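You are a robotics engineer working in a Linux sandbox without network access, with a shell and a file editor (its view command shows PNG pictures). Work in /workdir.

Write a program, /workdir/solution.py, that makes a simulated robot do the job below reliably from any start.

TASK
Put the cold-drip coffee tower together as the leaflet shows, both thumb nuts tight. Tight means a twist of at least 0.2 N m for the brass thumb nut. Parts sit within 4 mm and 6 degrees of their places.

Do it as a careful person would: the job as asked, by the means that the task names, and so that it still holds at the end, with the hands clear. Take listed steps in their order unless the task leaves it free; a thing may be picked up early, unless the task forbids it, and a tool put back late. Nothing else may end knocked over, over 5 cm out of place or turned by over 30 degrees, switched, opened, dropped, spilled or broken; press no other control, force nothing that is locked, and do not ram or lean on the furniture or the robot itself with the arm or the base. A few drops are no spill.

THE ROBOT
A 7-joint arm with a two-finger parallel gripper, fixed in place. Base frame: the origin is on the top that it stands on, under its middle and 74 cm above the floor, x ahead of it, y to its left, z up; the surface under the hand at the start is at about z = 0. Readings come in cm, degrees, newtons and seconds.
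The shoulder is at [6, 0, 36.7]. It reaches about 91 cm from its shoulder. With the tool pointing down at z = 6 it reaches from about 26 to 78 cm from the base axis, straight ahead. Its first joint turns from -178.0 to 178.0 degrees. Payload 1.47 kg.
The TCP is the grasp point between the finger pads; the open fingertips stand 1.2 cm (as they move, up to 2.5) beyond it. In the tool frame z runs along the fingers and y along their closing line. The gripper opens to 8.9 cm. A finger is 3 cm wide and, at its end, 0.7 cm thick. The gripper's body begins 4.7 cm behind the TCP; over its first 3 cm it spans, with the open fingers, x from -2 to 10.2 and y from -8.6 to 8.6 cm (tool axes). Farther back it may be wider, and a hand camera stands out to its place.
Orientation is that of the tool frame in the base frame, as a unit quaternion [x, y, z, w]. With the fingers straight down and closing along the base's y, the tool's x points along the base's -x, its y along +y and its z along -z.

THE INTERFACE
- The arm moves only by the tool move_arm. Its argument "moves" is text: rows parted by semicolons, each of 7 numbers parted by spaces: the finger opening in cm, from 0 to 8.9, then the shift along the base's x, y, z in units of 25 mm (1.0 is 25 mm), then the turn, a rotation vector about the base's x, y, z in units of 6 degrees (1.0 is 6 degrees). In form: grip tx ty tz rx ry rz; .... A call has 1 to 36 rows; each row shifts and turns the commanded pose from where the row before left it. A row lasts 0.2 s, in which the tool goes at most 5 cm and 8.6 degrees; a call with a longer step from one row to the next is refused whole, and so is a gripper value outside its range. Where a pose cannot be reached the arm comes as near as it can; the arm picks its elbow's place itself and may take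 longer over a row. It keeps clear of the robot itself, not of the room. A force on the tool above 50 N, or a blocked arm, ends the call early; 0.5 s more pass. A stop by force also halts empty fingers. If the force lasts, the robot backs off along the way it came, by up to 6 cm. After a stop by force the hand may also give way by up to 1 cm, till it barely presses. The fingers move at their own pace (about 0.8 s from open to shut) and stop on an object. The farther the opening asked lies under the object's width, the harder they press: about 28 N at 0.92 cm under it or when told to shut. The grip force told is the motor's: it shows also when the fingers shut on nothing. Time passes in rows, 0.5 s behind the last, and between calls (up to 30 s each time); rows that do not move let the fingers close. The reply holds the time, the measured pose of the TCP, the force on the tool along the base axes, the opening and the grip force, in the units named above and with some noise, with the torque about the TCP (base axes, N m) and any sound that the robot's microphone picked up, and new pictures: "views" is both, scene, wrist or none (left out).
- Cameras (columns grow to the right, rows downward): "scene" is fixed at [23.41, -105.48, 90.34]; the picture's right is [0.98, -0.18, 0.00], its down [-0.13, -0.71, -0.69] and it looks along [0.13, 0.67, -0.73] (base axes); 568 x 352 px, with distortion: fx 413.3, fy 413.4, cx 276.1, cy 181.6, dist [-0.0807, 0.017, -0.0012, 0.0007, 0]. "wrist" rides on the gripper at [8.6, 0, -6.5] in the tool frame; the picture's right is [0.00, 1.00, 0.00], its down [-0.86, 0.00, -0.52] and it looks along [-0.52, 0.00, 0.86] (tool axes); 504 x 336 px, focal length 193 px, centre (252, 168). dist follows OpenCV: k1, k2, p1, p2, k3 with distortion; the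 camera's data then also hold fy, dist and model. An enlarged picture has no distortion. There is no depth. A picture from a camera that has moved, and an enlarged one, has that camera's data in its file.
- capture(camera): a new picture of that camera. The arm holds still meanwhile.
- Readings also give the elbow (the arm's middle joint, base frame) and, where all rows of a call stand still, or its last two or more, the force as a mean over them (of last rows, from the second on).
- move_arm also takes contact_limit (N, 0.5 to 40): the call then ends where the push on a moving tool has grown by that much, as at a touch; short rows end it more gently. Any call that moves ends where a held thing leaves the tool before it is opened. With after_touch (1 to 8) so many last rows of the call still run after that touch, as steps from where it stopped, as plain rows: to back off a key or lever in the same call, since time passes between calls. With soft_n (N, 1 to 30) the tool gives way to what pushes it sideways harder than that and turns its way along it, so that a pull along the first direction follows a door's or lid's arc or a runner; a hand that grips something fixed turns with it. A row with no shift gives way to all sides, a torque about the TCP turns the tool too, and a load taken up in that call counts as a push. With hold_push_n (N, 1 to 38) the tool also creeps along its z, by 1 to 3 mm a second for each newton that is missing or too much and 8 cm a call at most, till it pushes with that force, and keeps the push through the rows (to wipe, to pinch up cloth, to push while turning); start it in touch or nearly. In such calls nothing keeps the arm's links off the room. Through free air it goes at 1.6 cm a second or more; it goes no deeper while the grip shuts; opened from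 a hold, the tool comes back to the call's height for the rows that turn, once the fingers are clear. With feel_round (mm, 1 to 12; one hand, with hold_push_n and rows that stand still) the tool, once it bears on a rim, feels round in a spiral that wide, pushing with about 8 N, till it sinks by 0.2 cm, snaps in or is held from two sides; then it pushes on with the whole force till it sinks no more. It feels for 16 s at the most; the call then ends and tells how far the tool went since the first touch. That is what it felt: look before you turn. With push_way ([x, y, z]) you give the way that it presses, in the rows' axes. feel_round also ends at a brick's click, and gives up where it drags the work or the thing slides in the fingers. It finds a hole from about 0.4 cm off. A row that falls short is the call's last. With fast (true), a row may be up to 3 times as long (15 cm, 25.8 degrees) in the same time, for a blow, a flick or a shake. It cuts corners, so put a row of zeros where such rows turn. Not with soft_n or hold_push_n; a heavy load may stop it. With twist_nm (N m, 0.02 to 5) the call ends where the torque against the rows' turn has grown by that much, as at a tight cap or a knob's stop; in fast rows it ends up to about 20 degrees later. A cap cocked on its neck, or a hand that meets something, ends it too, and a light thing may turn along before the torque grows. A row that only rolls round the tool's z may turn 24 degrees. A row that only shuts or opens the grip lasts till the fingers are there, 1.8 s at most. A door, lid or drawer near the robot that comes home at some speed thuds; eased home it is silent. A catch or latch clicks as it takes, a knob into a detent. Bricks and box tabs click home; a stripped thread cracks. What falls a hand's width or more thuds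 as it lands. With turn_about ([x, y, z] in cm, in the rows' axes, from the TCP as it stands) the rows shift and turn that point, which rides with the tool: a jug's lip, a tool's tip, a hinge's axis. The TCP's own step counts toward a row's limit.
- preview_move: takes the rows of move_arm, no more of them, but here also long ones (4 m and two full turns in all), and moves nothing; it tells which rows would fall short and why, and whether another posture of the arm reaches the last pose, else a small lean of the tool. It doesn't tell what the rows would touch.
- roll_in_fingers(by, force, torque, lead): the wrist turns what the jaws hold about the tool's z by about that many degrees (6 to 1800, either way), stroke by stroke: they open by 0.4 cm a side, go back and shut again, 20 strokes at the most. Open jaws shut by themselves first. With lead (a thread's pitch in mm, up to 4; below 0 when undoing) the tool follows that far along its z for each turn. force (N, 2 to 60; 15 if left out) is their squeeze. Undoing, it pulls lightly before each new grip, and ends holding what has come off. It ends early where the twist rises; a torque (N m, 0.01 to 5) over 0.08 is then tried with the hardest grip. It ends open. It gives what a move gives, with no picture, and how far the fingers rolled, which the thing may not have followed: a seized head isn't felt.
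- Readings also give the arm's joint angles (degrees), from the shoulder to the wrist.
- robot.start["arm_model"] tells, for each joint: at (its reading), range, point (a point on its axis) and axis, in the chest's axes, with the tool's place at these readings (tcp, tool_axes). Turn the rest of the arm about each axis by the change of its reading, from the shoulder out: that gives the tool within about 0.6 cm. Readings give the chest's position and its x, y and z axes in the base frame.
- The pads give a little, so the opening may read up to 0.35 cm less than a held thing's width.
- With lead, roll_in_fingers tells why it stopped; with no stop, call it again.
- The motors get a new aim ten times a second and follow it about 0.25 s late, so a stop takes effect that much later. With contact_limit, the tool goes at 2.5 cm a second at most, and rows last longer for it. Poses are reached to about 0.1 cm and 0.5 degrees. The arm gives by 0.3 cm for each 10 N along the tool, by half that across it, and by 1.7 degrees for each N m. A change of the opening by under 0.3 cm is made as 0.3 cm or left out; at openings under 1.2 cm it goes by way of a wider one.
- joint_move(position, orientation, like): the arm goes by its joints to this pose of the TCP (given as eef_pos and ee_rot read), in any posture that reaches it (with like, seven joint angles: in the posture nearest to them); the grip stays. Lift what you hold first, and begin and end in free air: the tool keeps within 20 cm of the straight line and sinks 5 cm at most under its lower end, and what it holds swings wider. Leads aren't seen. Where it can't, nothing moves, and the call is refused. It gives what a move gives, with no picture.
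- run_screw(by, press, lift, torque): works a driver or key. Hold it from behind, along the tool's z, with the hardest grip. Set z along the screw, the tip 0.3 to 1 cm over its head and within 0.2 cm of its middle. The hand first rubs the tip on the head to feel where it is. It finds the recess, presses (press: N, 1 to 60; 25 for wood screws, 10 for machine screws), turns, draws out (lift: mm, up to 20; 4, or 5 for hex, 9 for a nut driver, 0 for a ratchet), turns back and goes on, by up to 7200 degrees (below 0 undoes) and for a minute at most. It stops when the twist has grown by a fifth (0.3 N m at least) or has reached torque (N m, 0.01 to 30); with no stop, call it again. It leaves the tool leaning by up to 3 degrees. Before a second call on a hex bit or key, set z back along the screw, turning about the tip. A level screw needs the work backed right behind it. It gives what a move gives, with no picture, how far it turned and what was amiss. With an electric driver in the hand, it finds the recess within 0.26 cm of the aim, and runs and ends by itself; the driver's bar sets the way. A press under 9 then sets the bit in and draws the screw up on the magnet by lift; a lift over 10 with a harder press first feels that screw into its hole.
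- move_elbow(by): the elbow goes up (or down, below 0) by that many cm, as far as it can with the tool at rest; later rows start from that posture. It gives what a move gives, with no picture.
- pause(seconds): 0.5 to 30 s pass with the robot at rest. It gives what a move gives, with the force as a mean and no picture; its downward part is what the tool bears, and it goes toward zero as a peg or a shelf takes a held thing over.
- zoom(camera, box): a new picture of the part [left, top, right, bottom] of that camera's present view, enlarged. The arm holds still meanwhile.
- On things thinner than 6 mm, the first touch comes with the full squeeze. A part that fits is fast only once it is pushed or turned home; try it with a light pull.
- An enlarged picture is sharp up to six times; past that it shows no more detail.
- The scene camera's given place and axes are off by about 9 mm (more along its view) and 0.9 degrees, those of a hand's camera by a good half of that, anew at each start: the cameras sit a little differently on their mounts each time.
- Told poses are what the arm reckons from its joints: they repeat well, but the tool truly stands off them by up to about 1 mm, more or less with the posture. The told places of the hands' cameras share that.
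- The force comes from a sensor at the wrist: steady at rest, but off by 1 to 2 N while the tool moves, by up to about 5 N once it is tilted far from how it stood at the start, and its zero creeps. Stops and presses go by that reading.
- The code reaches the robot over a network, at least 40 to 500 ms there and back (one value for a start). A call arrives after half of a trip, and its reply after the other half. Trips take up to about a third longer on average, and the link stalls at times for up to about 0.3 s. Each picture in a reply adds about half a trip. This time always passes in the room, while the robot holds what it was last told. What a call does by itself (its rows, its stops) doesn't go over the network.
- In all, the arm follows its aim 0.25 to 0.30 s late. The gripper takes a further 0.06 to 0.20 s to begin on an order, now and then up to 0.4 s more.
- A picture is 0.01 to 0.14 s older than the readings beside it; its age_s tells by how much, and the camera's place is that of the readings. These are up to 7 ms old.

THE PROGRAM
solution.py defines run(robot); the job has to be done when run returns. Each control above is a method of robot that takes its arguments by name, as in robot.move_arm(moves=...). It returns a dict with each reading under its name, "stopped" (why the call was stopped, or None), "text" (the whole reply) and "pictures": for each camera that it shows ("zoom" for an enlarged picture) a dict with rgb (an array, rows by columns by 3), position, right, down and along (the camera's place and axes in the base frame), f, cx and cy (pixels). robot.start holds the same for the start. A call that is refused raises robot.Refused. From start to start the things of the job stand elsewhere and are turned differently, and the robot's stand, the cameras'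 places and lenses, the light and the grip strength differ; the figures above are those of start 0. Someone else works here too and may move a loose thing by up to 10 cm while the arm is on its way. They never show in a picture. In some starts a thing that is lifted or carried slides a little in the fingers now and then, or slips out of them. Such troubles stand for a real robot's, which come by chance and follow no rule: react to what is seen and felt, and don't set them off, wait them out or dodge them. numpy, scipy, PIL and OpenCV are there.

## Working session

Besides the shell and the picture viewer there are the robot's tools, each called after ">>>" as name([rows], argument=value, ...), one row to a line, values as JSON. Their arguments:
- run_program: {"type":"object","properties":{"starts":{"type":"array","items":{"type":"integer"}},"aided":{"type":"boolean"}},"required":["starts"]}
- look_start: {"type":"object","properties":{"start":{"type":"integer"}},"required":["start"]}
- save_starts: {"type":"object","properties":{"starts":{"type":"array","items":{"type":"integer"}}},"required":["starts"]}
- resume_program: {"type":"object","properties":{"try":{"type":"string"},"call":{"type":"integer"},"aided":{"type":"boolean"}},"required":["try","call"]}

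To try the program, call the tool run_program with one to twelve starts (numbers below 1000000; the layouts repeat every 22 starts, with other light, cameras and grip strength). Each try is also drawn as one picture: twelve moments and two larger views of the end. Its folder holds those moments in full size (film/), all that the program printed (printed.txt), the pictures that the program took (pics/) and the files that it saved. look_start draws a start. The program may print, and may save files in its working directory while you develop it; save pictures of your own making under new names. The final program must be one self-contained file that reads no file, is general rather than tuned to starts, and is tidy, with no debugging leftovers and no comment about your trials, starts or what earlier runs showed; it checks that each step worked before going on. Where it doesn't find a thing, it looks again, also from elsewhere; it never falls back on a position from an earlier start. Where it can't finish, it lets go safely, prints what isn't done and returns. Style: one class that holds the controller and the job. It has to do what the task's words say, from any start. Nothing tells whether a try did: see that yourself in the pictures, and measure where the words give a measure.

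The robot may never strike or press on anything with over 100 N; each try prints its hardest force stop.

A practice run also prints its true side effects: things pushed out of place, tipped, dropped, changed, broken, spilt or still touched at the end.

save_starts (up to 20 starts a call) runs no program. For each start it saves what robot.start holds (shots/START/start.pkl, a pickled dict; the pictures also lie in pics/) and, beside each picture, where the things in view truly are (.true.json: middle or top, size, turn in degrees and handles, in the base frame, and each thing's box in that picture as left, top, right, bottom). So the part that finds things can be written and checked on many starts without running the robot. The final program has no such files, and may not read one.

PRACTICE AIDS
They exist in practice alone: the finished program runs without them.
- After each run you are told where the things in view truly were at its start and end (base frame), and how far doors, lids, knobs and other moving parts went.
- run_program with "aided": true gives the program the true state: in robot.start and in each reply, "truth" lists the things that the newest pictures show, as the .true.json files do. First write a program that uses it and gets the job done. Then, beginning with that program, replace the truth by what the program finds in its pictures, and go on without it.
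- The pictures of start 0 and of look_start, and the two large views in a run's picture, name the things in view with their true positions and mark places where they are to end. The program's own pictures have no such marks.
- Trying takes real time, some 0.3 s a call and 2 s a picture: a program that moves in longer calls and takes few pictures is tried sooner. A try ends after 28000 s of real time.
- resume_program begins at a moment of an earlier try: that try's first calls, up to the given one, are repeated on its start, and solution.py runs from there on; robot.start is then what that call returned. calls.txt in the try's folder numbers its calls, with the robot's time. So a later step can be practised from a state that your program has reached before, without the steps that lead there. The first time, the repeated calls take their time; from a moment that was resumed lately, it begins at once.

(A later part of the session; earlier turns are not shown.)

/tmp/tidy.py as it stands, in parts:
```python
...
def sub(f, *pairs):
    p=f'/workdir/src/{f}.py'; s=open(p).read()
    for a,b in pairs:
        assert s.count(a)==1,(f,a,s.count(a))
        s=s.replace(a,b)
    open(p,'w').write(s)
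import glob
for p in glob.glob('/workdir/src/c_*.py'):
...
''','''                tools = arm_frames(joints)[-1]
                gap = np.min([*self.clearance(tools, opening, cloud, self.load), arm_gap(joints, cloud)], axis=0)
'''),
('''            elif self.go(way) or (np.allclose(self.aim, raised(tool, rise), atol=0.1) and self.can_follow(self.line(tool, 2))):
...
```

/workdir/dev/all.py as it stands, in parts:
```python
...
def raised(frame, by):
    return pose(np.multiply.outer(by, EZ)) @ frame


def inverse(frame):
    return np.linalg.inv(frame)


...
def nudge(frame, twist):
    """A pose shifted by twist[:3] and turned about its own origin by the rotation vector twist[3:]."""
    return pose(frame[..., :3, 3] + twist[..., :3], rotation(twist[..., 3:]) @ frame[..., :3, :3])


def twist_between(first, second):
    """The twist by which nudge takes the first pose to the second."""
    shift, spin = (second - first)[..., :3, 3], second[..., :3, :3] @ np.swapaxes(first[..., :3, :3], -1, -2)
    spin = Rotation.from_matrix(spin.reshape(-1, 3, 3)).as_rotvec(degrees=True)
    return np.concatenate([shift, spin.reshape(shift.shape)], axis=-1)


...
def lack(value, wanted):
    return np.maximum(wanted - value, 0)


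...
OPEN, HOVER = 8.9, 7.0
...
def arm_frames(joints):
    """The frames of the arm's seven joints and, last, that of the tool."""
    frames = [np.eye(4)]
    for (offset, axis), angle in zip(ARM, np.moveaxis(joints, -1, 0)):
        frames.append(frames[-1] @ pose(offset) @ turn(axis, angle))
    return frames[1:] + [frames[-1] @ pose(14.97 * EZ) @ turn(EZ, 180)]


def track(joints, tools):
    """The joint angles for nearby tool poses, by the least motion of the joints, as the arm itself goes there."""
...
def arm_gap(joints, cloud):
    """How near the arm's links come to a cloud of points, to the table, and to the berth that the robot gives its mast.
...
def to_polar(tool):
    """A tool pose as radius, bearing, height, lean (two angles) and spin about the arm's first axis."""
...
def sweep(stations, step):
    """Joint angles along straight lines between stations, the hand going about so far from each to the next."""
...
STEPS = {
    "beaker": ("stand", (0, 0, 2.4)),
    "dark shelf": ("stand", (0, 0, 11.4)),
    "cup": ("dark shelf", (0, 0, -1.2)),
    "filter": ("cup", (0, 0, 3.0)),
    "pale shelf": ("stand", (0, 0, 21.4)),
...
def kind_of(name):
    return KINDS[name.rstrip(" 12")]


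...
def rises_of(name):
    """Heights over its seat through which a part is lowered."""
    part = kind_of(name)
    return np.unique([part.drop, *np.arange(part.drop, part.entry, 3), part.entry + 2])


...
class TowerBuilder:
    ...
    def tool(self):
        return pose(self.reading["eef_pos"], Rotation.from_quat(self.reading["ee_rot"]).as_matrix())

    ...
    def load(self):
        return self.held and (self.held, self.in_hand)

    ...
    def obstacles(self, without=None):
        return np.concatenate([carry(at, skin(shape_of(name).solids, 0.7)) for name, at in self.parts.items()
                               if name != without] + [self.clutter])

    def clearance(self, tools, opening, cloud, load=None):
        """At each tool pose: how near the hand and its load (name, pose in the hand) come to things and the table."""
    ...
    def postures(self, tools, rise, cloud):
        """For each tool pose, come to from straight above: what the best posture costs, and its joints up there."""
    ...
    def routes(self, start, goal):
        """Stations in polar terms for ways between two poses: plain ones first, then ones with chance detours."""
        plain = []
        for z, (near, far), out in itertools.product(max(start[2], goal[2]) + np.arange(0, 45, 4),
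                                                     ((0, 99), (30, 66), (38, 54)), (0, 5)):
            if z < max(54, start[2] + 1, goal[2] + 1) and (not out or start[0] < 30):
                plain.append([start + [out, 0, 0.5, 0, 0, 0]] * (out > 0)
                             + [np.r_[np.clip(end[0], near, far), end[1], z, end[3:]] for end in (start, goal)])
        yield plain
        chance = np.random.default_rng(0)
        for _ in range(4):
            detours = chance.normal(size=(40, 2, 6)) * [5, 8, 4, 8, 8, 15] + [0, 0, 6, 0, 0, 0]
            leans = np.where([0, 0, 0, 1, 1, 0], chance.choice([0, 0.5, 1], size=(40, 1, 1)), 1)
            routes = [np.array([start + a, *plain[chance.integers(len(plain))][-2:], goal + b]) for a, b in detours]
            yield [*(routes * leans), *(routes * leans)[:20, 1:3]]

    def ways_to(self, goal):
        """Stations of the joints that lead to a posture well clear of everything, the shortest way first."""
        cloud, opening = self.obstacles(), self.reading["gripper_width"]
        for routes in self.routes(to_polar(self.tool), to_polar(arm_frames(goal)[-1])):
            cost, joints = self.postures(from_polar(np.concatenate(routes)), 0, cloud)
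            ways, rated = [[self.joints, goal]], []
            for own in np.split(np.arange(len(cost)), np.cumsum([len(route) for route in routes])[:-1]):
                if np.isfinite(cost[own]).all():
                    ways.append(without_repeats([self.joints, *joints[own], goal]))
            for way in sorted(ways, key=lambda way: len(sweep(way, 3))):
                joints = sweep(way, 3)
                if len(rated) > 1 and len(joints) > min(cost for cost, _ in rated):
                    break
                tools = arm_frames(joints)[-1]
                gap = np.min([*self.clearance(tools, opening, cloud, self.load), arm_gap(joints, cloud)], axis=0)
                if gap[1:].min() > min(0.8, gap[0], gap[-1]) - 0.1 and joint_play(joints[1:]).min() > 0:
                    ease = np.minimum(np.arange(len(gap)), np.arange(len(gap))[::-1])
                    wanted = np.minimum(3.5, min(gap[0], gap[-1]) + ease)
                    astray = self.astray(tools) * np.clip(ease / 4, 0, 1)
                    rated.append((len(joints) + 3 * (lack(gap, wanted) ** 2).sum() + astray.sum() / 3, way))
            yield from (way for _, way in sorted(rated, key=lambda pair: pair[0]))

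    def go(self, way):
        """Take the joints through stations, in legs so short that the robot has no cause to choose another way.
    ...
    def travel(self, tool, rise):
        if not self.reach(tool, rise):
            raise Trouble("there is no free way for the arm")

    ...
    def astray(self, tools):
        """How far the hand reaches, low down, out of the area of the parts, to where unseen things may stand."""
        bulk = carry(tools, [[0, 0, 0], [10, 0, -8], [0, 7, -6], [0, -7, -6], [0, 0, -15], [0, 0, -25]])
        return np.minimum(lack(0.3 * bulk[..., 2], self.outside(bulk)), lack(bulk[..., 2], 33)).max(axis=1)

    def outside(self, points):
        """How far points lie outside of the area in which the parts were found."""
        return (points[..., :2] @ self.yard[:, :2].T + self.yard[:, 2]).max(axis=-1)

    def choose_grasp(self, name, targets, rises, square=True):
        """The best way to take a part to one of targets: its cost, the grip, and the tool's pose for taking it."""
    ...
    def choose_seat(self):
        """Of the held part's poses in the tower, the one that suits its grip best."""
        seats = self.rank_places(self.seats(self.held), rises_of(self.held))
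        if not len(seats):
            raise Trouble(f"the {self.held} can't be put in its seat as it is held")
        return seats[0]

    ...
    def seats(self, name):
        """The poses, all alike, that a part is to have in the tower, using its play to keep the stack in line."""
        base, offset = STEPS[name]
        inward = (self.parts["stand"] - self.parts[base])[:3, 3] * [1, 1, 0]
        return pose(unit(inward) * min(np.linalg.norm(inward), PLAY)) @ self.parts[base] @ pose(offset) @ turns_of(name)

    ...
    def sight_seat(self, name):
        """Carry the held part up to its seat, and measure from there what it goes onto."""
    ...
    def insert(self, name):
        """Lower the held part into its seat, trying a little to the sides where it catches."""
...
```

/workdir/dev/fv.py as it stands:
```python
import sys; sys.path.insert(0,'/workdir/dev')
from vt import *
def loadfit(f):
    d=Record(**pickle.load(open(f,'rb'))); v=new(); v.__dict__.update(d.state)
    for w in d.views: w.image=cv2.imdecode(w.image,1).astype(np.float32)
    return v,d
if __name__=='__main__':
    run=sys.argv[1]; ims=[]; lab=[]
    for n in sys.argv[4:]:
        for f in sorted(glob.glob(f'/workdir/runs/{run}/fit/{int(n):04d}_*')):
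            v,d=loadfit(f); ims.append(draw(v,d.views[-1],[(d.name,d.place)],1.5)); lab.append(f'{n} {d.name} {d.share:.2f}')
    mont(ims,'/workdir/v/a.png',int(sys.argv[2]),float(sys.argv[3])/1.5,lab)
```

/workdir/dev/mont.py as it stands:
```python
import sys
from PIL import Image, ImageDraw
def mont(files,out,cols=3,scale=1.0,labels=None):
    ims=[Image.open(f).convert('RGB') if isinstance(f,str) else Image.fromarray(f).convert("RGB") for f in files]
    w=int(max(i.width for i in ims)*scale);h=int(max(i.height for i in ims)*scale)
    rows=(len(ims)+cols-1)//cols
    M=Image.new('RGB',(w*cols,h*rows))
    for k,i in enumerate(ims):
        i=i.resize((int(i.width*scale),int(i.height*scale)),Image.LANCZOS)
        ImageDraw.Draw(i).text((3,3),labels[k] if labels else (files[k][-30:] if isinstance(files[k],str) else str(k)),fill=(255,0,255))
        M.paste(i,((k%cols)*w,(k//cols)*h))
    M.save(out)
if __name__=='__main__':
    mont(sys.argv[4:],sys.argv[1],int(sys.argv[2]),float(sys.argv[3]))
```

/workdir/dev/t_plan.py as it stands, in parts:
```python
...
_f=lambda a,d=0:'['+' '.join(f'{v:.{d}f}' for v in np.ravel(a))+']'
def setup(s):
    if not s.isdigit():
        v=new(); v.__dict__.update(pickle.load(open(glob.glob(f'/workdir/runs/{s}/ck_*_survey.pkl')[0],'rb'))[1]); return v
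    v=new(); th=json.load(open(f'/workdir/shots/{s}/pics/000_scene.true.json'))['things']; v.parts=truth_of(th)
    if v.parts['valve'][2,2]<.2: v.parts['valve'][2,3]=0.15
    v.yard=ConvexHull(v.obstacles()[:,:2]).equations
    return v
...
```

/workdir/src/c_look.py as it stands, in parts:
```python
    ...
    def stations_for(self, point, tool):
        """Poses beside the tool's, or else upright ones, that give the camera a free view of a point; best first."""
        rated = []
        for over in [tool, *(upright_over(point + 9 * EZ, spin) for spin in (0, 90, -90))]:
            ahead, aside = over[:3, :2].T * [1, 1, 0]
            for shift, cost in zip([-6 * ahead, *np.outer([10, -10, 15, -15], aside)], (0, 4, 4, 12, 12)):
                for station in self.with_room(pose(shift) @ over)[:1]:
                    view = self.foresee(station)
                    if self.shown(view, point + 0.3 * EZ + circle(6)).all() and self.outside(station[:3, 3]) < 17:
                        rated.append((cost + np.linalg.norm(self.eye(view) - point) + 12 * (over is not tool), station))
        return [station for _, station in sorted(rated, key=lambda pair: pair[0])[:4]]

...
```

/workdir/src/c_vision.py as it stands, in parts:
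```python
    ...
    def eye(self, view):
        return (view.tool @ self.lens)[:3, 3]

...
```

```bash
cd /workdir/runs/044_start47 && sed -n 84,104p raw.txt | python3 -c "
import sys,re
for l in sys.stdin:
    l=re.sub(r'(\d+\.\d\d)\d+',r'\1',l); l=re.sub(r\"'(contact_force|moment|like|orientation|joint angles)': \[[^\]]*\],? ?\",'',l); print(l[:220].rstrip())
"; cat log.txt | cut -c1-150; cd ..; for r in 037_start26 037_start30 037_start31 037_start34 037_start37 037_start40; do echo == $r; grep -n "left the tool" $r/raw.txt | python3 -c "
import sys,re
for l in sys.stdin:
    l=re.sub(r'(\d+\.\d)\d+',r'\1',l); l=re.sub(r\"'(contact_force|moment|like|orientation|joint angles)': \[[^\]]*\],? ?\",'',l); print(l[:200].rstrip())
"; done
```

```text
84 pause {'seconds': 0.5} {'time': 173.9, 'eef_pos': [36.72, 37.43, 5.93], 'gripper_width': 7.8, 'gripper_force': 0.1, }
85 zoom {'camera': 'wrist', 'box': [94, 111, 409, 321]} {}
86 move_arm {'moves': '1 rows 4.60 0.00 0.00 0.00 0.00 0.00 0.00'} {'time': 175.5, 'eef_pos': [36.74, 37.44, 5.94], 'gripper_width': 5.75, 'gripper_force': 27.9, }
87 pause {'seconds': 0.5} {'time': 176.6, 'eef_pos': [36.73, 37.43, 5.94], 'gripper_width': 5.75, 'gripper_force': 27.7, }
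88 zoom {'camera': 'wrist', 'box': [102, 117, 399, 315]} {}
89 move_arm {'moves': '8 rows  4.60 0.00 0.00 0.40 0.00 0.00 0.00'} {'time': 179.2, 'eef_pos': [36.7, 37.45, 12.92], 'gripper_width': 5.75, 'gripper_force': 27.6, }
90 joint_move {'position': [36.69, 37.44, 33.75], } {'time': 181.2, 'eef_pos': [36.72, 37.48, 33.82], 'gripper_width': 5.75, 'gripper_force': 28.1, }
91 joint_move {'position': [50.20, 13.26, 33.75], } {'time': 183.4, 'eef_pos': [50.2, 13.3, 33.74], 'gripper_width': 5.75, 'gripper_force': 27.5, }
92 joint_move {'position': [50.20, 13.26, 17.75], } {'time': 185.6, 'eef_pos': [50.22, 13.33, 17.73], 'gripper_width': 5.75, 'gripper_force': 27.8, }
93 pause {'seconds': 0.5} {'time': 186.7, 'eef_pos': [50.21, 13.34, 17.74], 'gripper_width': 5.75, 'gripper_force': 27.5, }
94 pause {'seconds': 0.5} {'time': 187.8, 'eef_pos': [50.21, 13.34, 17.74], 'gripper_width': 5.75, 'gripper_force': 28.1, }
95 zoom {'camera': 'wrist', 'box': [0, 0, 375, 250]} {}
96 pause {'seconds': 0.5} {'time': 189.3, 'eef_pos': [50.21, 13.34, 17.74], 'gripper_width': 5.75, 'gripper_force': 27.9, }
97 zoom {'camera': 'wrist', 'box': [103, 117, 400, 315]} {}
98 joint_move {'position': [50.20, 13.33, 21.74], } {'time': 191.1, 'eef_pos': [50.21, 13.35, 21.75], 'gripper_width': 5.75, 'gripper_force': 27.7, }
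99 joint_move {'position': [43.01, 20.29, 21.74], } {'time': 193.0, 'eef_pos': [43.02, 20.27, 21.79], 'gripper_width': 5.75, 'gripper_force': 27.6, }
100 joint_move {'position': [43.01, 20.29, 10.71], } {'time': 195.0, 'eef_pos': [43.02, 20.33, 10.74], 'gripper_width': 5.75, 'gripper_force': 28.0, }
101 move_arm {'moves': '2 rows  4.60 0.01 0.00 -0.27 0.00 -0.00 0.00'} {'time': 196.0, 'eef_pos': [43.08, 20.36, 9.35], 'gripper_width': 5.75, 'gripper_force': 28.2, }
102 pause {'seconds': 0.5} {'time': 197.2, 'eef_pos': [43.06, 20.34, 9.35], 'gripper_width': 5.75, 'gripper_force': 27.7, }
103 zoom {'camera': 'wrist', 'box': [101, 116, 401, 316]} {}
104 move_arm {'moves': '1 rows 4.60 0.02 -0.01 -0.00 0.00 0.00 0.00'} {'time': 198.3, 'eef_pos': [43.14, 20.27, 9.31], 'gripper_width': 5.75, 'gripper_force': 27.6, }
[74 125s] survey lens [-0.34 -0.03 0.06 0.40 -0.12 -0.73] missing set() clutter 1233
[74 139s] ===== beaker t 130.8
[89 159s] take beaker True F27.6
[120 189s] TROUBLE stop here [43 20 15]
[123 191s] END ['beaker'] t 218.8
== 037_start26
86:86 move_arm {'moves': '7 rows  4.6 0.0 -0.0 -0.3 0.0 -0.0 0.0'} {'time': 178.6, 'eef_pos': [57.0, -26.7, 9.6], 'gripper_width': 4.5, 'gripper_force': 0.0, 'stopped': 'stopped in row 7: the held thi
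196:196 move_arm {'moves': '8 rows  3.8 0.0 0.0 0.4 0.0 0.0 0.0'} {'time': 362.9, 'eef_pos': [65.8, -17.4, 13.6], 'gripper_width': 3.7, 'gripper_force': 0.0, 'stopped': 'stopped in row 8: the held thi
== 037_start30
468:362 joint_move {'position': [55.8, 27.3, 33.9], } {'time': 897.3, 'eef_pos': [55.8, 27.3, 15.2], 'gripper_width': 4.5, 'gripper_force': 0.0, 'stopped': 'the held thing left the tool; the commanded
== 037_start31
99:99 move_arm {'moves': '8 rows  4.6 0.0 0.0 0.4 0.0 0.0 0.0'} {'time': 193.7, 'eef_pos': [59.6, 37.9, 12.9], 'gripper_width': 4.6, 'gripper_force': 0.2, 'stopped': 'stopped in row 8: the held thing
== 037_start34
244:244 move_arm {'moves': '8 rows  4.4 0.0 0.0 0.4 0.0 0.0 0.0'} {'time': 391.9, 'eef_pos': [26.4, -21.4, 8.3], 'gripper_width': 4.4, 'gripper_force': 0.0, 'stopped': 'stopped in row 7: the held thin
== 037_start37
421:368 joint_move {'position': [59.3, 8.3, 29.8], } {'time': 754.6, 'eef_pos': [61.9, 8.7, 26.5], 'gripper_width': 1.4, 'gripper_force': 0.0, 'stopped': 'the held thing left the tool; the commanded p
== 037_start40
230:230 move_arm {'moves': '8 rows  4.4 0.0 0.0 0.4 0.0 0.0 0.0'} {'time': 343.0, 'eef_pos': [21.0, 14.9, 8.6], 'gripper_width': 4.4, 'gripper_force': 0.1, 'stopped': 'stopped in row 7: the held thing
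263:263 move_arm {'moves': '8 rows  4.4 0.0 0.0 0.4 0.0 0.0 0.0'} {'time': 386.6, 'eef_pos': [22.1, 13.3, 7.8], 'gripper_width': 4.4, 'gripper_force': 0.1, 'stopped': 'stopped in row 6: the held thing
428:377 move_arm {'moves': '8 rows  1.5 0.0 0.0 0.4 0.0 0.0 0.0'} {'time': 692.1, 'eef_pos': [62.1, -34.7, 8.4], 'gripper_width': 1.4, 'gripper_force': 0.0, 'stopped': 'stopped in row 7: the held thin
```

```bash
cd /workdir && cat dev/planall.sh; ls dev; f=$(grep -o 'dev/[a-z_0-9]*\.py' dev/planall.sh | grep -v build | head -1); cat $f
```

```text
#!/bin/bash
cd /workdir; export OMP_NUM_THREADS=1; L=($(ls -d runs/03[347]* | xargs -n1 basename))
python3 dev/t_plan.py ${L[@]:0:12} > /tmp/$1_0.txt 2>&1 & sleep 3; python3 dev/t_plan.py ${L[@]:12} > /tmp/$1_1.txt 2>&1; wait; cat /tmp/$1_[01].txt | sed 's/ [0-9]* [0-9]* s$//' > /tmp/$1.txt
__pycache__
all.py
build.py
bundle.py
dims.py
exp1.py
fv.py
fz.py
hook.py
kin.py
lib0.py
mont.py
ov.py
plan.py
planall.sh
resume
rs.sh
short.sh
stats.py
sum.sh
t_b.py
t_cl.py
t_cl2.py
t_cov.py
t_find.py
t_find2.py
t_find3.py
t_find4.py
t_find5.py
t_gap.py
t_held.py
t_held2.py
t_hit.py
t_ik.py
t_ins.py
t_null.py
t_off.py
t_p2.py
t_pl.py
t_plan.py
t_pole.py
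t_ref.py
t_roll.py
t_s.py
t_side.py
t_st.py
t_syn.py
t_v.py
t_v0.py
t_v13.py
t_vs.py
t_w.py
t_way.py
undefined.py
vt.py
x_arm.py
x_dims.py
x_drop.py
x_drop2.py
x_drop3.py
x_jm.py
x_len.py
x_ref.py
x_stop.py
x_torque.py
import sys; sys.path.insert(0,'/workdir/dev')
from vt import *
_f=lambda a,d=0:'['+' '.join(f'{v:.{d}f}' for v in np.ravel(a))+']'
def setup(s):
    if not s.isdigit():
        v=new(); v.__dict__.update(pickle.load(open(glob.glob(f'/workdir/runs/{s}/ck_*_survey.pkl')[0],'rb'))[1]); return v
    v=new(); th=json.load(open(f'/workdir/shots/{s}/pics/000_scene.true.json'))['things']; v.parts=truth_of(th)
    if v.parts['valve'][2,2]<.2: v.parts['valve'][2,3]=0.15
    v.yard=ConvexHull(v.obstacles()[:,:2]).equations
    return v
def show(r): return f'{r.cost:.1f} '+(f'pick {_f(to_polar(r.tool))} w{r.grip.width} grip {_f(r.grip.pose[:3,3],1)}' if np.isfinite(r.cost) else '')
def aside(v,n,d):
    v.held,v.width,v.in_hand=n,d.grip.width,inverse(d.grip.pose); P=v.parts.pop(n); v.parts[n]=v.rank_places(v.free_places(n,P,releases_of(n)[0]),(0,7))[0]; v.held=None
if __name__=='__main__':
  for s in sys.argv[1:]:
    v=setup(s); out=[]; t0=time.time()
    loose=dict(v.parts); barred=[]
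    for n in STEPS:
        if n in loose and (c:=v.plan_detour(n).cost)>15: barred.append((n,c))
        v.parts[n]=v.seats(n)[0]
    v.parts=loose; t1=time.time()
    for n,c in barred:
        d=v.plan_detour(n); out.append(f'  GATHER {n} later {c:.1f} now '+show(d))
        if d.cost<c-5: aside(v,n,d)
    for n in STEPS:
        if n not in v.parts: out.append('  no '+n); v.parts[n]=v.seats(n)[0]; continue
        for k in range(2):
            r=v.choose_grasp(n,v.seats(n),rises_of(n)); tag=''
            if r.cost>=12 and k==0:
                d=v.plan_detour(n)
                if r.cost>d.cost+6: tag=f'DETOUR({r.cost:.0f})'; r=d
            if r.cost>7 or k or tag: out.append(f'  {n} {tag} '+show(r))
            if not tag: break
            aside(v,n,r)
        v.parts[n]=v.seats(n)[0]
    print('start',s,round(t1-t0),round(time.time()-t1),'s'+''.join('\n'+o for o in out),flush=True)
```

```bash
cd /workdir && cat dev/vt.py | head -40; cat dev/t_way.py | head -30
```

```text
import sys,pickle,json,glob,time,os
sys.path.insert(0,'/workdir/dev')
from mont import mont
ORDER=('geo','hand','job','c_head','c_motion','c_vision','c_find','c_look','c_plan','c_job')
src=''.join(open(f'/workdir/src/{n}.py').read() for n in ORDER if os.path.exists(f'/workdir/src/{n}.py'))
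exec(compile(src,'/workdir/dev/all.py','exec')); open('/workdir/dev/all.py','w').write(src)
NAMES={'coffee tower stand':'stand','clear beaker':'beaker','dark shelf':'dark shelf','amber grounds cup':'cup','coffee filter':'filter','pale shelf':'pale shelf','blue water tank':'tank','wooden tank lid':'lid','brass drip valve':'valve','brass thumb nut':'nut','wooden valve holder':'holder'}
def truth_of(things):
    out={};k=0
    for t in things:
        n=NAMES.get(t['name'])
        if not n: continue
        if n=='nut': k+=1; n=f'nut {k}'
        c=np.array(t['centre'],float)
        if n=='valve': out[n]=pose(c)@turn(EZ,t['yaw']+VOFF)@turn(EY,t['tilt'])@pose([0,0,-4.35])
        else: out[n]=pose(c-[0,0,t['size'][2]/2 if c[2]-t['size'][2]/2>.15 else c[2]])@turn(EZ,t['yaw'])
    return out
VOFF=-90
def new():
    return TowerBuilder(Record(Refused=KeyError,start={'gripper_width':8.88,'eef_pos':[30,0,30],'ee_rot':[0,1,0,0]}))
def draw(v,view,items,k=1):
    im=cv2.resize(view.image.astype(np.uint8),None,fx=k,fy=k,interpolation=cv2.INTER_CUBIC)
    for n,T in items:
        for p in v.edges(n,T,view,.25)[1]: cv2.circle(im,(int((p[0]*k-.5)*8),int((p[1]*k-.5)*8)),5,(255,0,255),-1,cv2.LINE_AA,3)
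    return im
import sys,re; sys.path.insert(0,'/workdir/dev')
from fv import *
_f=lambda a,d=0:'['+' '.join(f'{v:.{d}f}' for v in np.ravel(a))+']'
def at(run,call):
    f=[f for f in sorted(glob.glob(f'/workdir/runs/{run}/fit/*')) if int(f.split('/')[-1][:4])<=call][-1]; v,d=loadfit(f)
    for l in open(f'/workdir/runs/{run}/raw.txt'):
        if int(l.split()[0])>call: break
        m=re.search(r"'gripper_width': ([0-9.]*).*'joint angles': (\[[^\]]*\])",l)
        if m: j=np.array(eval(m.group(2))); w=float(m.group(1))
    T=arm_frames(j)[-1]; v.reading={'joint angles':j,'gripper_width':w,'eef_pos':T[:3,3],'ee_rot':Rotation.from_matrix(T[:3,:3]).as_quat()}; v.aim=T
    return v
if __name__=='__main__':
    v=at(sys.argv[1],int(sys.argv[2])); goal=from_polar(eval(sys.argv[3])); rise=float(sys.argv[4]); cloud=v.obstacles()
    c,j=v.postures(goal[None],rise,cloud); print('now',_f(v.joints),'goal',_f(j[0]),c)
    for n,J in (('now',v.joints[None]),('goal',j)): print(n,v.clearance(arm_frames(J)[-1],v.reading['gripper_width'],cloud,v.load),arm_gap(J,cloud),arm_gap(J,cloud[:1]),joint_play(J))
    t=time.time(); w=next(v.ways_to(j[0]),None); print(None if w is None else [_f(x) for x in w],time.time()-t)
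```

```bash
cd /workdir && cat > dev/t_carry.py <<'E'
# offline: carry every part from its pick pose to the seat with an ideal arm; report how high it is carried near the yard's edge
import sys; sys.path.insert(0,'/workdir/dev')
from t_plan import *
from t_plan import _f
class Fake:
    Refused=KeyError
    def __init__(s,v): s.v=v; s.path=[]; s.legs=0
    def set(s,j,w=None):
        T=arm_frames(np.array(j))[-1]; s.v.reading={'joint angles':np.array(j),'gripper_width':w or s.v.reading['gripper_width'],'eef_pos':T[:3,3],'ee_rot':Rotation.from_matrix(T[:3,:3]).as_quat(),'stopped':None}; return s.v.reading
    def joint_move(s,position,orientation,like): s.path+=list(sweep([s.v.joints,np.array(like)],1.0)[1:]); s.legs+=1; return s.set(like)
    def pause(s,seconds): return s.v.reading
    def preview_move(s,moves): return {}
    def move_arm(s,moves,**k):
        j=s.v.joints
        for a in nudge(s.v.tool,np.outer(np.arange(1,11)/10,twist_between(s.v.tool,s.v.aim))): j=track(j,a)
        return s.set(j)
def carry_one(v,n,r):
    f=v.robot=Fake(v); cloud=v.obstacles(without=n)
    f.set(v.postures(r.tool[None],HOVER,v.obstacles())[1][0],r.grip.width); v.aim=v.tool
    v.held,v.width,v.in_hand=n,r.grip.width,inverse(r.grip.pose); v.parts.pop(n); t=time.time()
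    v.inspect=lambda *a:True
    try:
        v.sight_seat(n); part=kind_of(n); target=v.choose_seat(); v.travel(raised(target,part.drop)@inverse(v.in_hand),part.entry+2-part.drop); ok=''
    except Trouble as e: ok=str(e)
    J=np.array(f.path); T=arm_frames(J)[-1]; gap,h=v.clearance(T,v.width,cloud,v.load); out=v.outside((T@v.in_hand)[:,:3,3])
    step=np.r_[0,np.linalg.norm(np.diff(T[:,:3,3],axis=0),axis=1)]
    risk=(step*lack(9,h)*np.clip(1+out/12,0,1.5)).sum()/10
    v.held=None; del v.inspect
    return dict(n=n,risk=risk,length=step.sum(),gap=np.minimum(gap,arm_gap(J,cloud))[3:-6].min(),tight=(step*(gap<2)).sum(),legs=f.legs,t=time.time()-t,ok=ok,astray=v.astray(T).max(),low=h.min())
if __name__=='__main__':
  tag=sys.argv[1]
  for s in sys.argv[2:]:
    v=setup(s); cache=f'/tmp/carry_{s}.pkl'
    if os.path.exists(cache): jobs=pickle.load(open(cache,'rb'))
    else:
        jobs=[]
        for n in STEPS:
            if n in v.parts:
                r=v.choose_grasp(n,v.seats(n),rises_of(n))
                if r.cost<20: jobs.append((n,r,dict(v.parts)))
            v.parts[n]=v.seats(n)[0]
        pickle.dump(jobs,open(cache,'wb'))
    res=[]
    for n,r,parts in jobs: v.parts=dict(parts); res.append(carry_one(v,n,r))
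    pickle.dump(res,open(f'/tmp/carry_{tag}_{s}.res','wb'))
E
cat > dev/carry.sh <<'E'
#!/bin/bash
cd /workdir; export OMP_NUM_THREADS=1; L=($(ls -d runs/03[347]* runs/044* | xargs -n1 basename))
python3 dev/t_carry.py $1 ${L[@]:0:12} > /tmp/$1_0.txt 2>&1 & sleep 3; python3 dev/t_carry.py $1 ${L[@]:12} > /tmp/$1_1.txt 2>&1; wait; cat /tmp/$1_[01].txt | tail; python3 dev/carrysum.py $1
E
cat > dev/carrysum.py <<'E'
import sys,glob,pickle,numpy as np
R=[dict(r,s=f.split('_',2)[2][:-4]) for f in sorted(glob.glob(f'/tmp/carry_{sys.argv[1]}_*.res')) for r in pickle.load(open(f,'rb'))]
print('part n risk maxrisk length mingap tight legs time maxtime astray low')
for n in dict.fromkeys(r['n'] for r in R):
    Q=[r for r in R if r['n']==n]; g=lambda k:np.array([q[k] for q in Q])
    print(f"{n:11s}{len(Q):3d} {g('risk').mean():5.1f} {g('risk').max():5.0f} {g('length').mean():5.0f} {g('gap').min():4.1f} {g('tight').mean():4.1f} {g('legs').mean():4.1f} {g('t').mean():4.1f} {g('t').max():4.1f} {g('astray').mean():4.1f} {g('low').min():4.1f}")
print([(r['s'],r['n'],r['ok']) for r in R if r['ok']])
E
chmod +x dev/carry.sh; time dev/carry.sh old
```

```text
part n risk maxrisk length mingap tight legs time maxtime astray low
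beaker      17  11.8    39    66  1.1  9.6  5.3  1.4  2.4  0.0  4.8
dark shelf  24  19.8    55    57  0.7  0.8  4.4  0.6  0.7  0.2  5.4
cup         24  18.1    61    60  2.2  0.6  5.2  0.8  1.0  0.0  7.1
filter      24  19.3    56    57  1.6  0.0  5.1  0.7  1.1  0.0  7.2
pale shelf  24  35.4   164    68  0.1  2.3  5.0  1.5  7.1  0.0  6.1
nut 1       24  25.1    58    53  0.3  0.3  4.0  0.8  1.3  0.1  6.7
nut 2       24  13.3    30    47  1.1  0.6  3.9  1.0  4.7  0.0  6.3
tank        24  18.0    54    54  1.1  0.2  4.8  0.7  1.3  0.0  7.2
lid         24  31.3   111    65  1.3  0.3  5.2  0.8  1.2  0.1  6.7
valve       22  60.6   231    75  1.1  1.7  5.0  1.9 19.9  0.3  5.5
[]
real	4m46.363s
user	8m57.990s
sys	0m2.314s
```

```bash
cd /workdir && exec 2>&1; python3 - <<'E'
exec(open('/tmp/tidy.py').read().split('import glob')[0])
sub('c_motion',('''        yield plain
        chance''','''        late = [[np.r_[at[:2], z, at[3:]] for at, z in ((start, low), (middle, low), (middle, high), (goal, high))]
                for middle in start + np.outer((0.3, 0.5, 0.7), goal - start) for low in start[2] + np.array([0, 5])
                for high in max(start[2], goal[2]) + np.arange(0, 17, 4) if self.held and high > low + 5]
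        yield plain + late
        chance'''),
('''                gap = np.min([*self.clearance(tools, opening, cloud, self.load), arm_gap(joints, cloud)], axis=0)
''','''                gap, height = self.clearance(tools, opening, cloud, self.load)
                gap = np.min([gap, height, arm_gap(joints, cloud)], axis=0)
'''),
('''                    rated.append((len(joints) + 3 * (lack(gap, wanted) ** 2).sum() + astray.sum() / 3, way))
''','''                    fall = bool(self.held) * lack(HOVER + 2, height) * lack(-12, self.outside(tools[:, :3, 3]))
                    rated.append(((1 + 3 * lack(gap, wanted) ** 2 + astray / 3 + fall / 60).sum(), way))
'''))
sub('c_look',('''                        rated.append((cost + np.linalg.norm(self.eye(view) - point) + 12 * (over is not tool), station))
''','''                        far = np.linalg.norm(self.eye(view) - point) + np.linalg.norm((station - self.aim)[:3, 3]) / 12
                        rated.append((cost + far + 12 * (over is not tool), station))
'''))
E
time dev/carry.sh new
```

```text
part n risk maxrisk length mingap tight legs time maxtime astray low
beaker      17   4.2    25    52  1.1 10.1  4.9  1.9  3.3  0.0  4.8
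dark shelf  24  19.3    80    52  0.7  0.8  4.2  1.1  2.1  0.2  4.7
cup         24   8.0    37    55  2.1  0.6  5.3  1.2  2.7  0.0  6.0
filter      24   9.3    29    56  1.6  0.0  5.4  1.5  2.4  0.0  6.9
pale shelf  24  13.4    47    52 -0.0  2.8  4.0  2.5  7.9  0.0  6.1
nut 1       24  19.6    39    52  0.3  0.3  4.2  2.2  3.5  0.1  6.7
nut 2       24  11.7    29    47  1.1  0.8  3.8  1.9  6.4  0.0  6.3
tank        24  12.4    54    54  1.1  0.2  5.2  1.3  2.2  0.0  7.0
lid         24  13.2    35    61  1.3  0.3  4.9  1.6  2.6  0.0  6.7
valve       22  31.8   207    67  0.9  2.3  4.9  2.3 18.7  0.3  5.5
[]

real	3m34.197s
user	6m42.621s
sys	0m1.303s
```

```bash
cd /workdir && exec 2>&1; python3 - <<'E'
exec(open('/tmp/tidy.py').read().split('import glob')[0])
sub('c_motion',('''        late = [[np.r_[at[:2], z, at[3:]] for at, z in ((start, low), (middle, low), (middle, high), (goal, high))]
                for middle in start + np.outer((0.3, 0.5, 0.7), goal - start) for low in start[2] + np.array([0, 5])
                for high in max(start[2], goal[2]) + np.arange(0, 17, 4) if self.held and high > low + 5]
        yield plain + late
''','''        stepped = [[np.r_[at[:2], z, at[3:]] for at, z in ((start, low), (middle, low), (middle, high), (goal, high))]
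                   for middle in start + np.outer((0.3, 0.5, 0.7), goal - start) for low in start[2] + np.array([4, 7])
                   for high in max(start[2], goal[2]) + np.arange(0, 17, 4) if self.held and high > low + 5]
        yield plain + stepped
'''),
('lack(HOVER + 2, height)','lack(HOVER + 4, height)'),
('''        """Stations of the joints that lead to a posture well clear of everything, the shortest way first."""
''','''        """Stations of the joints that lead to a posture well clear of everything, the best way first.

        That is a short one which does not carry a part high up far out, where the table may end.
        """
'''))
E
sed -i 's/return dict(n=n,/return dict(n=n,at=int(np.minimum(gap,arm_gap(J,cloud))[3:-6].argmin()),of=len(J),g0=gap[0],lowway=(step*(h<9.5)*(np.linalg.norm((T-T[0])[:,:2,3],axis=1)>3)).sum(),/' dev/t_carry.py
time dev/carry.sh new2; python3 - <<'E'
import glob,pickle
for f in sorted(glob.glob('/tmp/carry_new2_*.res')):
    for r,o in zip(pickle.load(open(f,'rb')),pickle.load(open(f.replace('new2','old'),'rb'))):
        if r['gap']<0.8 or r['risk']>70 or r['lowway']>12: print(f[16:-4],r['n'],*(f"{k} {r[k]:.1f}" for k in ('gap','at','of','g0','risk','lowway')),'old',f"{o['gap']:.1f} {o['risk']:.0f}")
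E
```

```text
part n risk maxrisk length mingap tight legs time maxtime astray low
beaker      17   4.4    27    52  1.1 10.1  5.0  1.6  2.2  0.0  4.8
dark shelf  24  18.2    80    52  0.7  0.8  4.2  1.0  1.5  0.2  5.4
cup         24   8.9    36    54  2.1  0.6  5.2  1.0  2.2  0.0  7.1
filter      24   8.9    29    55  1.6  0.0  5.7  1.2  1.8  0.0  7.3
pale shelf  24  13.2    47    52 -0.0  2.8  4.0  2.2  7.6  0.0  6.1
nut 1       24  20.2    39    52  0.3  0.3  4.4  1.8  3.2  0.1  6.6
nut 2       24  11.8    29    46  1.1  0.7  3.8  1.6  5.4  0.0  6.3
tank        24  12.1    54    53  1.1  0.2  5.4  1.0  2.4  0.0  7.2
lid         24  12.1    35    61  1.3  0.3  5.2  1.4  2.6  0.0  6.7
valve       22  33.1   207    67  0.9  2.5  5.0  2.2 18.9  0.3  5.3
[]

real	3m10.305s
user	5m49.609s
sys	0m1.085s
033_start21 valve gap 0.9 at 14.0 of 267.0 g0 0.3 risk 75.6 lowway 14.9 old 1.4 169
033_start25 dark shelf gap 0.7 at 69.0 of 95.0 g0 5.0 risk 12.2 lowway 8.5 old 0.7 12
033_start25 pale shelf gap -0.0 at 16.0 of 95.0 g0 0.4 risk 1.9 lowway 0.9 old 0.6 164
033_start49 dark shelf gap 3.0 at 172.0 of 182.0 g0 9.0 risk 79.7 lowway 0.0 old 3.0 55
034_start42 beaker gap 1.1 at 144.0 of 157.0 g0 4.5 risk 2.7 lowway 12.3 old 1.1 7
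034_start43 valve gap 2.9 at 236.0 of 248.0 g0 4.1 risk 207.2 lowway 0.0 old 2.9 231
034_start44 beaker gap 1.2 at 127.0 of 139.0 g0 7.5 risk 1.6 lowway 13.4 old 1.2 5
037_start30 pale shelf gap 0.5 at 0.0 of 113.0 g0 -0.0 risk 1.7 lowway 1.8 old 0.4 54
037_start31 pale shelf gap 0.7 at 0.0 of 147.0 g0 -0.1 risk 4.8 lowway 1.9 old 0.7 5
037_start32 pale shelf gap 0.2 at 0.0 of 75.0 g0 0.0 risk 0.9 lowway 8.4 old 0.1 20
037_start36 beaker gap 1.1 at 157.0 of 168.0 g0 5.0 risk 10.0 lowway 12.7 old 1.1 1
037_start39 pale shelf gap 0.2 at 0.0 of 93.0 g0 0.0 risk 10.7 lowway 3.9 old 0.2 15
037_start40 nut 1 gap 0.3 at 102.0 of 130.0 g0 2.5 risk 26.3 lowway 0.0 old 0.3 26
044_start47 dark shelf gap 0.7 at 69.0 of 95.0 g0 5.0 risk 12.2 lowway 8.5 old 0.7 12
044_start47 pale shelf gap -0.0 at 16.0 of 94.0 g0 0.4 risk 1.9 lowway 0.9 old 0.6 164
```

```bash
cd /workdir && cat > dev/t_c1.py <<'E'
import sys; sys.path.insert(0,'/workdir/dev')
from t_carry import *
from t_plan import _f
for s,name in zip(sys.argv[1::2],sys.argv[2::2]):
  v=setup(s)
  for n,r,parts in pickle.load(open(f'/tmp/carry_{s}.pkl','rb')):
    if n==name:
        v.parts=dict(parts); cloud=v.obstacles(without=n); go=v.go; 
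        def g(way): print('  way',*(_f(to_polar(t)) for t in arm_frames(np.array(way))[-1])); return go(way)
        v.go=g; print(s,n,{k:round(x,1) for k,x in carry_one(v,n,r).items() if k in('risk','gap')}); J=np.array(v.robot.path)[::3]; T=arm_frames(J)[-1]; L=(n,inverse(r.grip.pose))
        print('  all ',_f(v.clearance(T,v.width,cloud,L)[0],1)); print('  hand',_f(v.clearance(T,v.width,cloud)[0],1)); print('  body',_f(v.clearance(T,v.width,cloud[:0],L)[0],1)); print('  arm ',_f(arm_gap(J,cloud),1))
E
python3 dev/t_c1.py 044_start47 "pale shelf" 034_start43 valve 037_start32 "pale shelf"
```

```text
  way [21 25 10 8 18 -25] [37 42 30 -13 15 39]
  way [37 42 30 -13 15 39] [37 42 34 -13 15 39] [44 32 34 -15 13 49] [44 32 29 -15 13 49]
044_start47 pale shelf {'risk': np.float64(1.9), 'gap': np.float64(-0.0)}
  all  [0.4 0.8 1.0 0.6 1.3 0.7 0.2 0.5 1.5 2.6 2.4 2.3 2.9 3.5 4.5 5.5 5.7 5.9 6.2 6.8 7.5 8.2 9.0 9.0 8.5 7.7 7.2 7.0 7.0 6.3 4.1 2.0]
  hand [1.9 0.8 1.0 0.6 1.3 0.7 0.2 0.5 1.5 2.6 2.4 2.3 2.9 3.6 4.6 5.5 6.2 6.9 6.9 7.3 7.6 8.3 9.0 9.0 8.8 8.2 7.8 7.8 7.9 7.6 5.9 4.5]
  body [0.4 0.9 1.5 2.2 2.9 3.7 4.6 5.7 6.8 7.9 9.0 9.0 9.0 9.0 9.0 9.0 9.0 9.0 9.0 9.0 9.0 9.0 9.0 9.0 9.0 9.0 9.0 9.0 9.0 9.0 9.0 9.0]
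  arm  [4.0 4.0 4.0 4.0 4.0 4.0 4.0 4.0 4.0 4.0 4.0 4.0 4.0 4.0 4.0 4.0 4.0 4.0 4.0 4.0 4.0 4.0 4.0 4.0 4.0 4.0 4.0 4.0 4.0 4.0 4.0 4.0]
  way [16 -22 45 10 6 36] [30 -22 45 10 6 36] [35 0 45 -33 64 27] [35 0 42 -33 64 27]
  way [35 0 42 -33 64 27] [40 -12 42 -47 56 40] [40 -12 41 -47 56 40]
034_start43 valve {'risk': np.float64(207.2), 'gap': np.float64(2.9)}
  all  [4.1 5.9 7.7 9.0 9.0 9.0 9.0 9.0 9.0 9.0 9.0 9.0 9.0 9.0 9.0 9.0 9.0 9.0 9.0 9.0 9.0 9.0 9.0 9.0 9.0 9.0 9.0 9.0 9.0 9.0 9.0 9.0 9.0 9.0 9.0 9.0 9.0 9.0 9.0 9.0 9.0 9.0 9.0 9.0 9.0 9.0 9.0 8.6 8.3 8.1 7.9 7.7 7.6 7.5 7.4 7.4 7.3 7.3 7.3 7.3 7.4 7.4 7.5 7.5 7.6 7.7 7.8 7.9 8.0 8.1 8.3 8.4 8.6 8.8 9.0 8.5 7.7 6.0 4.4 3.3 2.9 3.0 2.3]
  hand [4.1 5.9 7.7 9.0 9.0 9.0 9.0 9.0 9.0 9.0 9.0 9.0 9.0 9.0 9.0 9.0 9.0 9.0 9.0 9.0 9.0 9.0 9.0 9.0 9.0 9.0 9.0 9.0 9.0 9.0 9.0 9.0 9.0 9.0 9.0 9.0 9.0 9.0 9.0 9.0 9.0 9.0 9.0 9.0 9.0 9.0 9.0 9.0 9.0 9.0 9.0 9.0 9.0 9.0 9.0 9.0 9.0 9.0 9.0 9.0 9.0 9.0 9.0 9.0 9.0 9.0 9.0 9.0 9.0 9.0 9.0 9.0 9.0 9.0 9.0 9.0 9.0 9.0 9.0 9.0 9.0 9.0 8.7]
  body [4.1 5.9 7.7 9.0 9.0 9.0 9.0 9.0 9.0 9.0 9.0 9.0 9.0 9.0 9.0 9.0 9.0 9.0 9.0 9.0 9.0 9.0 9.0 9.0 9.0 9.0 9.0 9.0 9.0 9.0 9.0 9.0 9.0 9.0 9.0 9.0 9.0 9.0 9.0 9.0 9.0 9.0 9.0 9.0 9.0 9.0 9.0 9.0 9.0 9.0 9.0 9.0 9.0 9.0 9.0 9.0 9.0 9.0 9.0 9.0 9.0 9.0 9.0 9.0 9.0 9.0 9.0 9.0 9.0 9.0 9.0 9.0 9.0 9.0 9.0 9.0 9.0 9.0 9.0 9.0 9.0 9.0 9.0]
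  arm  [3.8 3.8 3.8 3.9 3.9 4.0 4.0 4.0 4.0 4.0 4.0 4.0 4.0 4.0 4.0 4.0 4.0 4.0 4.0 4.0 4.0 4.0 4.0 4.0 4.0 4.0 4.0 4.0 4.0 4.0 4.0 4.0 4.0 4.0 4.0 4.0 4.0 4.0 4.0 4.0 4.0 4.0 4.0 4.0 4.0 4.0 4.0 4.0 4.0 4.0 4.0 4.0 4.0 4.0 4.0 4.0 4.0 4.0 4.0 4.0 4.0 4.0 4.0 4.0 4.0 4.0 4.0 4.0 4.0 4.0 4.0 4.0 4.0 4.0 4.0 4.0 4.0 4.0 4.0 4.0 4.0 4.0 4.0]
  way [22 42 10 14 15 138] [44 36 30 -7 -19 -20]
  way [44 36 30 -7 -19 -20] [42 24 30 -3 -20 -8] [42 24 29 -3 -20 -8]
037_start32 pale shelf {'risk': np.float64(0.9), 'gap': np.float64(0.2)}
  all  [0.0 0.2 1.1 2.6 2.2 1.6 1.2 1.6 1.7 1.6 1.4 1.3 1.3 1.5 2.0 2.8 3.7 4.9 6.4 6.8 4.8 3.3 3.0 3.0 2.4]
  hand [5.7 5.2 4.7 4.3 3.8 3.4 3.2 2.6 2.2 2.3 2.9 3.1 3.5 4.1 4.4 5.0 5.7 6.5 7.5 7.7 6.4 5.6 5.4 5.9 5.6]
  body [0.0 0.2 1.1 2.6 4.2 6.1 8.4 9.0 9.0 9.0 9.0 9.0 9.0 9.0 9.0 9.0 9.0 9.0 9.0 9.0 9.0 9.0 9.0 9.0 9.0]
  arm  [4.0 4.0 4.0 4.0 4.0 4.0 4.0 4.0 4.0 4.0 4.0 4.0 4.0 4.0 4.0 4.0 4.0 4.0 4.0 4.0 4.0 4.0 4.0 4.0 4.0]
```

```bash
cd /workdir && exec 2>&1; python3 - <<'E'
exec(open('/tmp/tidy.py').read().split('import glob')[0])
sub('c_motion',('(1 + 3 * lack(gap, wanted) ** 2 + astray / 3 + fall / 60).sum()','(1 + 4 * lack(gap, wanted) ** 3 + astray / 3 + fall / 60).sum()'))
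E
time dev/carry.sh new3; python3 - <<'E'
import glob,pickle
for f in sorted(glob.glob('/tmp/carry_new3_*.res')):
    for r,o in zip(pickle.load(open(f,'rb')),pickle.load(open(f.replace('new3','old'),'rb'))):
        if r['gap']<min(o['gap']-.3,2.2) or r['tight']>o['tight']+3 or r['risk']>o['risk']+15: print(f[16:-4],r['n'],*(f"{k} {r[k]:.1f}" for k in ('gap','tight','at','of','g0','risk','lowway')),'old',f"{o['gap']:.1f} {o['tight']:.1f} {o['risk']:.0f}")
E
```

```text
part n risk maxrisk length mingap tight legs time maxtime astray low
beaker      17   4.8    31    52  1.1 10.1  5.0  1.7  2.5  0.0  4.8
dark shelf  24  18.6    80    52  0.7  0.8  4.4  1.1  2.0  0.2  5.4
cup         24   9.2    36    56  2.2  0.6  5.5  1.0  2.1  0.0  7.2
filter      24   9.8    29    57  1.6  0.0  5.8  1.3  2.0  0.0  7.3
pale shelf  24  23.1    85    62  0.1  2.3  5.0  2.4  7.9  0.0  6.1
nut 1       24  20.1    39    53  0.3  0.1  4.7  2.0  3.7  0.1  6.6
nut 2       24  11.8    29    47  1.1  0.7  3.9  1.7  6.4  0.0  6.3
tank        24  12.1    54    53  1.1  0.2  5.3  1.1  2.0  0.0  7.2
lid         24  13.4    35    64  1.5  0.1  5.5  1.6  2.9  0.0  6.7
valve       22  36.5   207    69  0.9  2.3  5.1  2.5 23.2  0.3  5.3
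[]

real	3m14.135s
user	6m15.686s
sys	0m1.075s
033_start21 valve gap 0.9 tight 24.0 at 163.0 of 292.0 g0 0.3 risk 131.9 lowway 16.2 old 1.4 24.0 169
033_start25 beaker gap 1.4 tight 12.0 at 77.0 of 87.0 g0 4.5 risk 2.1 lowway 5.0 old 1.3 7.3 32
033_start49 dark shelf gap 3.0 tight 0.0 at 172.0 of 182.0 g0 9.0 risk 79.7 lowway 0.0 old 3.0 0.0 55
034_start24 valve gap 1.0 tight 18.1 at 29.0 of 280.0 g0 1.9 risk 56.2 lowway 10.9 old 1.1 5.1 74
037_start35 beaker gap 1.4 tight 11.6 at 103.0 of 113.0 g0 5.8 risk 30.6 lowway 4.8 old 1.2 7.8 31
037_start39 nut 2 gap 1.8 tight 2.4 at 108.0 of 194.0 g0 3.7 risk 7.2 lowway 0.0 old 2.6 0.0 28
044_start47 beaker gap 1.4 tight 12.0 at 77.0 of 87.0 g0 4.5 risk 2.2 lowway 5.0 old 1.3 7.3 33
```

```bash
cd /workdir && python3 dev/t_c1.py 034_start24 valve 037_start39 "nut 2" | cut -c1-260
```

```text
  way [26 -70 10 -20 -4 -77] [26 -70 14 -20 -4 -77] [33 -74 14 23 32 -52] [33 -74 54 23 32 -52] [36 -76 54 41 47 -41] [36 -76 42 41 47 -41]
  way [36 -76 42 41 47 -41] [43 -66 42 49 39 -51] [43 -66 41 49 39 -51]
034_start24 valve {'risk': np.float64(56.2), 'gap': np.float64(1.0)}
  all  [1.9 2.0 2.3 1.8 1.5 1.3 1.4 1.1 1.2 1.5 1.2 1.0 1.3 1.7 2.0 2.3 2.6 2.8 3.0 2.9 2.8 2.7 2.6 2.6 2.6 2.6 2.6 2.7 2.7 2.8 2.9 3.1 3.2 3.2 3.3 3.4 3.4 3.4 3.3 3.2 2.9 2.6 2.1 2.1 1.6 1.3 1.6 1.9 2.2 2.2 2.2 2.8 3.2 4.4 5.7 7.2 8.0 9.0 9.0 9.0 9.0 9.0 9.0 
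  hand [1.9 2.0 2.3 1.8 1.5 1.3 1.4 1.1 1.2 1.5 1.2 1.0 1.3 1.7 2.0 2.3 2.6 2.8 3.0 2.9 2.8 2.7 2.6 2.6 2.6 2.6 2.6 2.7 2.7 2.8 2.9 3.1 3.2 3.2 3.3 3.4 3.4 3.4 3.3 3.2 2.9 2.6 2.1 2.1 1.6 1.3 1.6 1.9 2.2 2.2 2.2 2.8 3.2 4.4 5.7 7.2 9.0 9.0 9.0 9.0 9.0 9.0 9.0 
  body [6.0 6.4 6.8 7.2 7.6 8.0 8.4 9.0 9.0 9.0 9.0 9.0 9.0 9.0 9.0 9.0 9.0 9.0 9.0 9.0 9.0 9.0 9.0 9.0 9.0 9.0 9.0 9.0 9.0 9.0 9.0 9.0 9.0 9.0 9.0 9.0 9.0 9.0 9.0 9.0 9.0 9.0 9.0 9.0 9.0 9.0 9.0 9.0 9.0 9.0 9.0 9.0 9.0 9.0 9.0 9.0 9.0 9.0 9.0 9.0 9.0 9.0 9.0 
  arm  [4.0 4.0 4.0 4.0 4.0 4.0 4.0 4.0 4.0 4.0 4.0 4.0 4.0 4.0 4.0 4.0 4.0 4.0 4.0 4.0 4.0 4.0 4.0 4.0 4.0 4.0 4.0 4.0 4.0 4.0 4.0 4.0 4.0 4.0 4.0 4.0 4.0 4.0 4.0 4.0 4.0 4.0 4.0 4.0 4.0 4.0 4.0 4.0 4.0 4.0 4.0 4.0 4.0 4.0 4.0 4.0 4.0 4.0 4.0 4.0 4.0 4.0 4.0 
  way [23 -5 10 19 8 113] [23 -5 17 19 8 113] [28 -3 17 12 -0 75] [28 -3 30 12 -0 75] [40 2 30 -5 -19 -15]
  way [40 2 30 -5 -19 -15] [38 -13 29 -0 -20 -0]
037_start39 nut 2 {'risk': np.float64(7.2), 'gap': np.float64(1.8)}
  all  [3.7 3.9 4.2 4.4 4.5 4.6 4.6 4.7 4.7 4.7 4.7 4.7 4.7 4.7 4.7 4.7 4.7 4.7 4.8 4.8 4.9 4.8 4.6 4.5 4.3 4.1 3.9 3.6 3.4 3.1 2.9 2.7 2.5 2.3 2.1 2.0 1.9 1.8 1.9 2.1 2.3 2.7 3.6 4.4 5.1 6.0 6.7 7.4 8.3 7.4 6.7 6.2 5.8 5.6 5.6 5.7 5.9 6.2 6.6 7.2 5.9 4.7 3.4 
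  hand [3.7 3.9 4.2 4.4 4.5 4.6 4.6 4.7 4.7 4.7 4.7 4.7 4.7 4.7 4.7 4.7 4.7 4.7 4.8 4.8 4.9 4.8 4.6 4.5 4.3 4.1 3.9 3.6 3.4 3.1 2.9 2.7 2.5 2.3 2.1 2.0 1.9 1.8 1.9 2.1 2.3 2.7 3.6 4.4 5.1 6.0 6.7 7.4 8.3 7.4 6.7 6.2 5.8 5.6 5.6 5.7 5.9 6.2 6.6 7.2 5.9 4.8 3.4 
  body [9.0 9.0 9.0 9.0 9.0 9.0 9.0 9.0 9.0 9.0 9.0 9.0 9.0 9.0 9.0 9.0 9.0 9.0 8.9 8.9 8.8 9.0 9.0 9.0 9.0 9.0 9.0 9.0 9.0 9.0 9.0 9.0 9.0 9.0 9.0 9.0 9.0 9.0 9.0 9.0 9.0 9.0 9.0 9.0 9.0 9.0 9.0 9.0 9.0 9.0 9.0 9.0 9.0 9.0 9.0 9.0 9.0 9.0 9.0 9.0 9.0 9.0 9.0 
  arm  [4.0 4.0 4.0 4.0 4.0 4.0 4.0 4.0 4.0 4.0 4.0 4.0 4.0 4.0 4.0 4.0 4.0 4.0 4.0 4.0 4.0 4.0 4.0 4.0 4.0 4.0 4.0 4.0 4.0 4.0 4.0 4.0 4.0 4.0 4.0 4.0 4.0 4.0 4.0 4.0 4.0 4.0 4.0 4.0 4.0 4.0 4.0 3.4 2.8 3.3 3.8 4.0 4.0 4.0 4.0 4.0 4.0 4.0 4.0 4.0 4.0 4.0 4.0 
```

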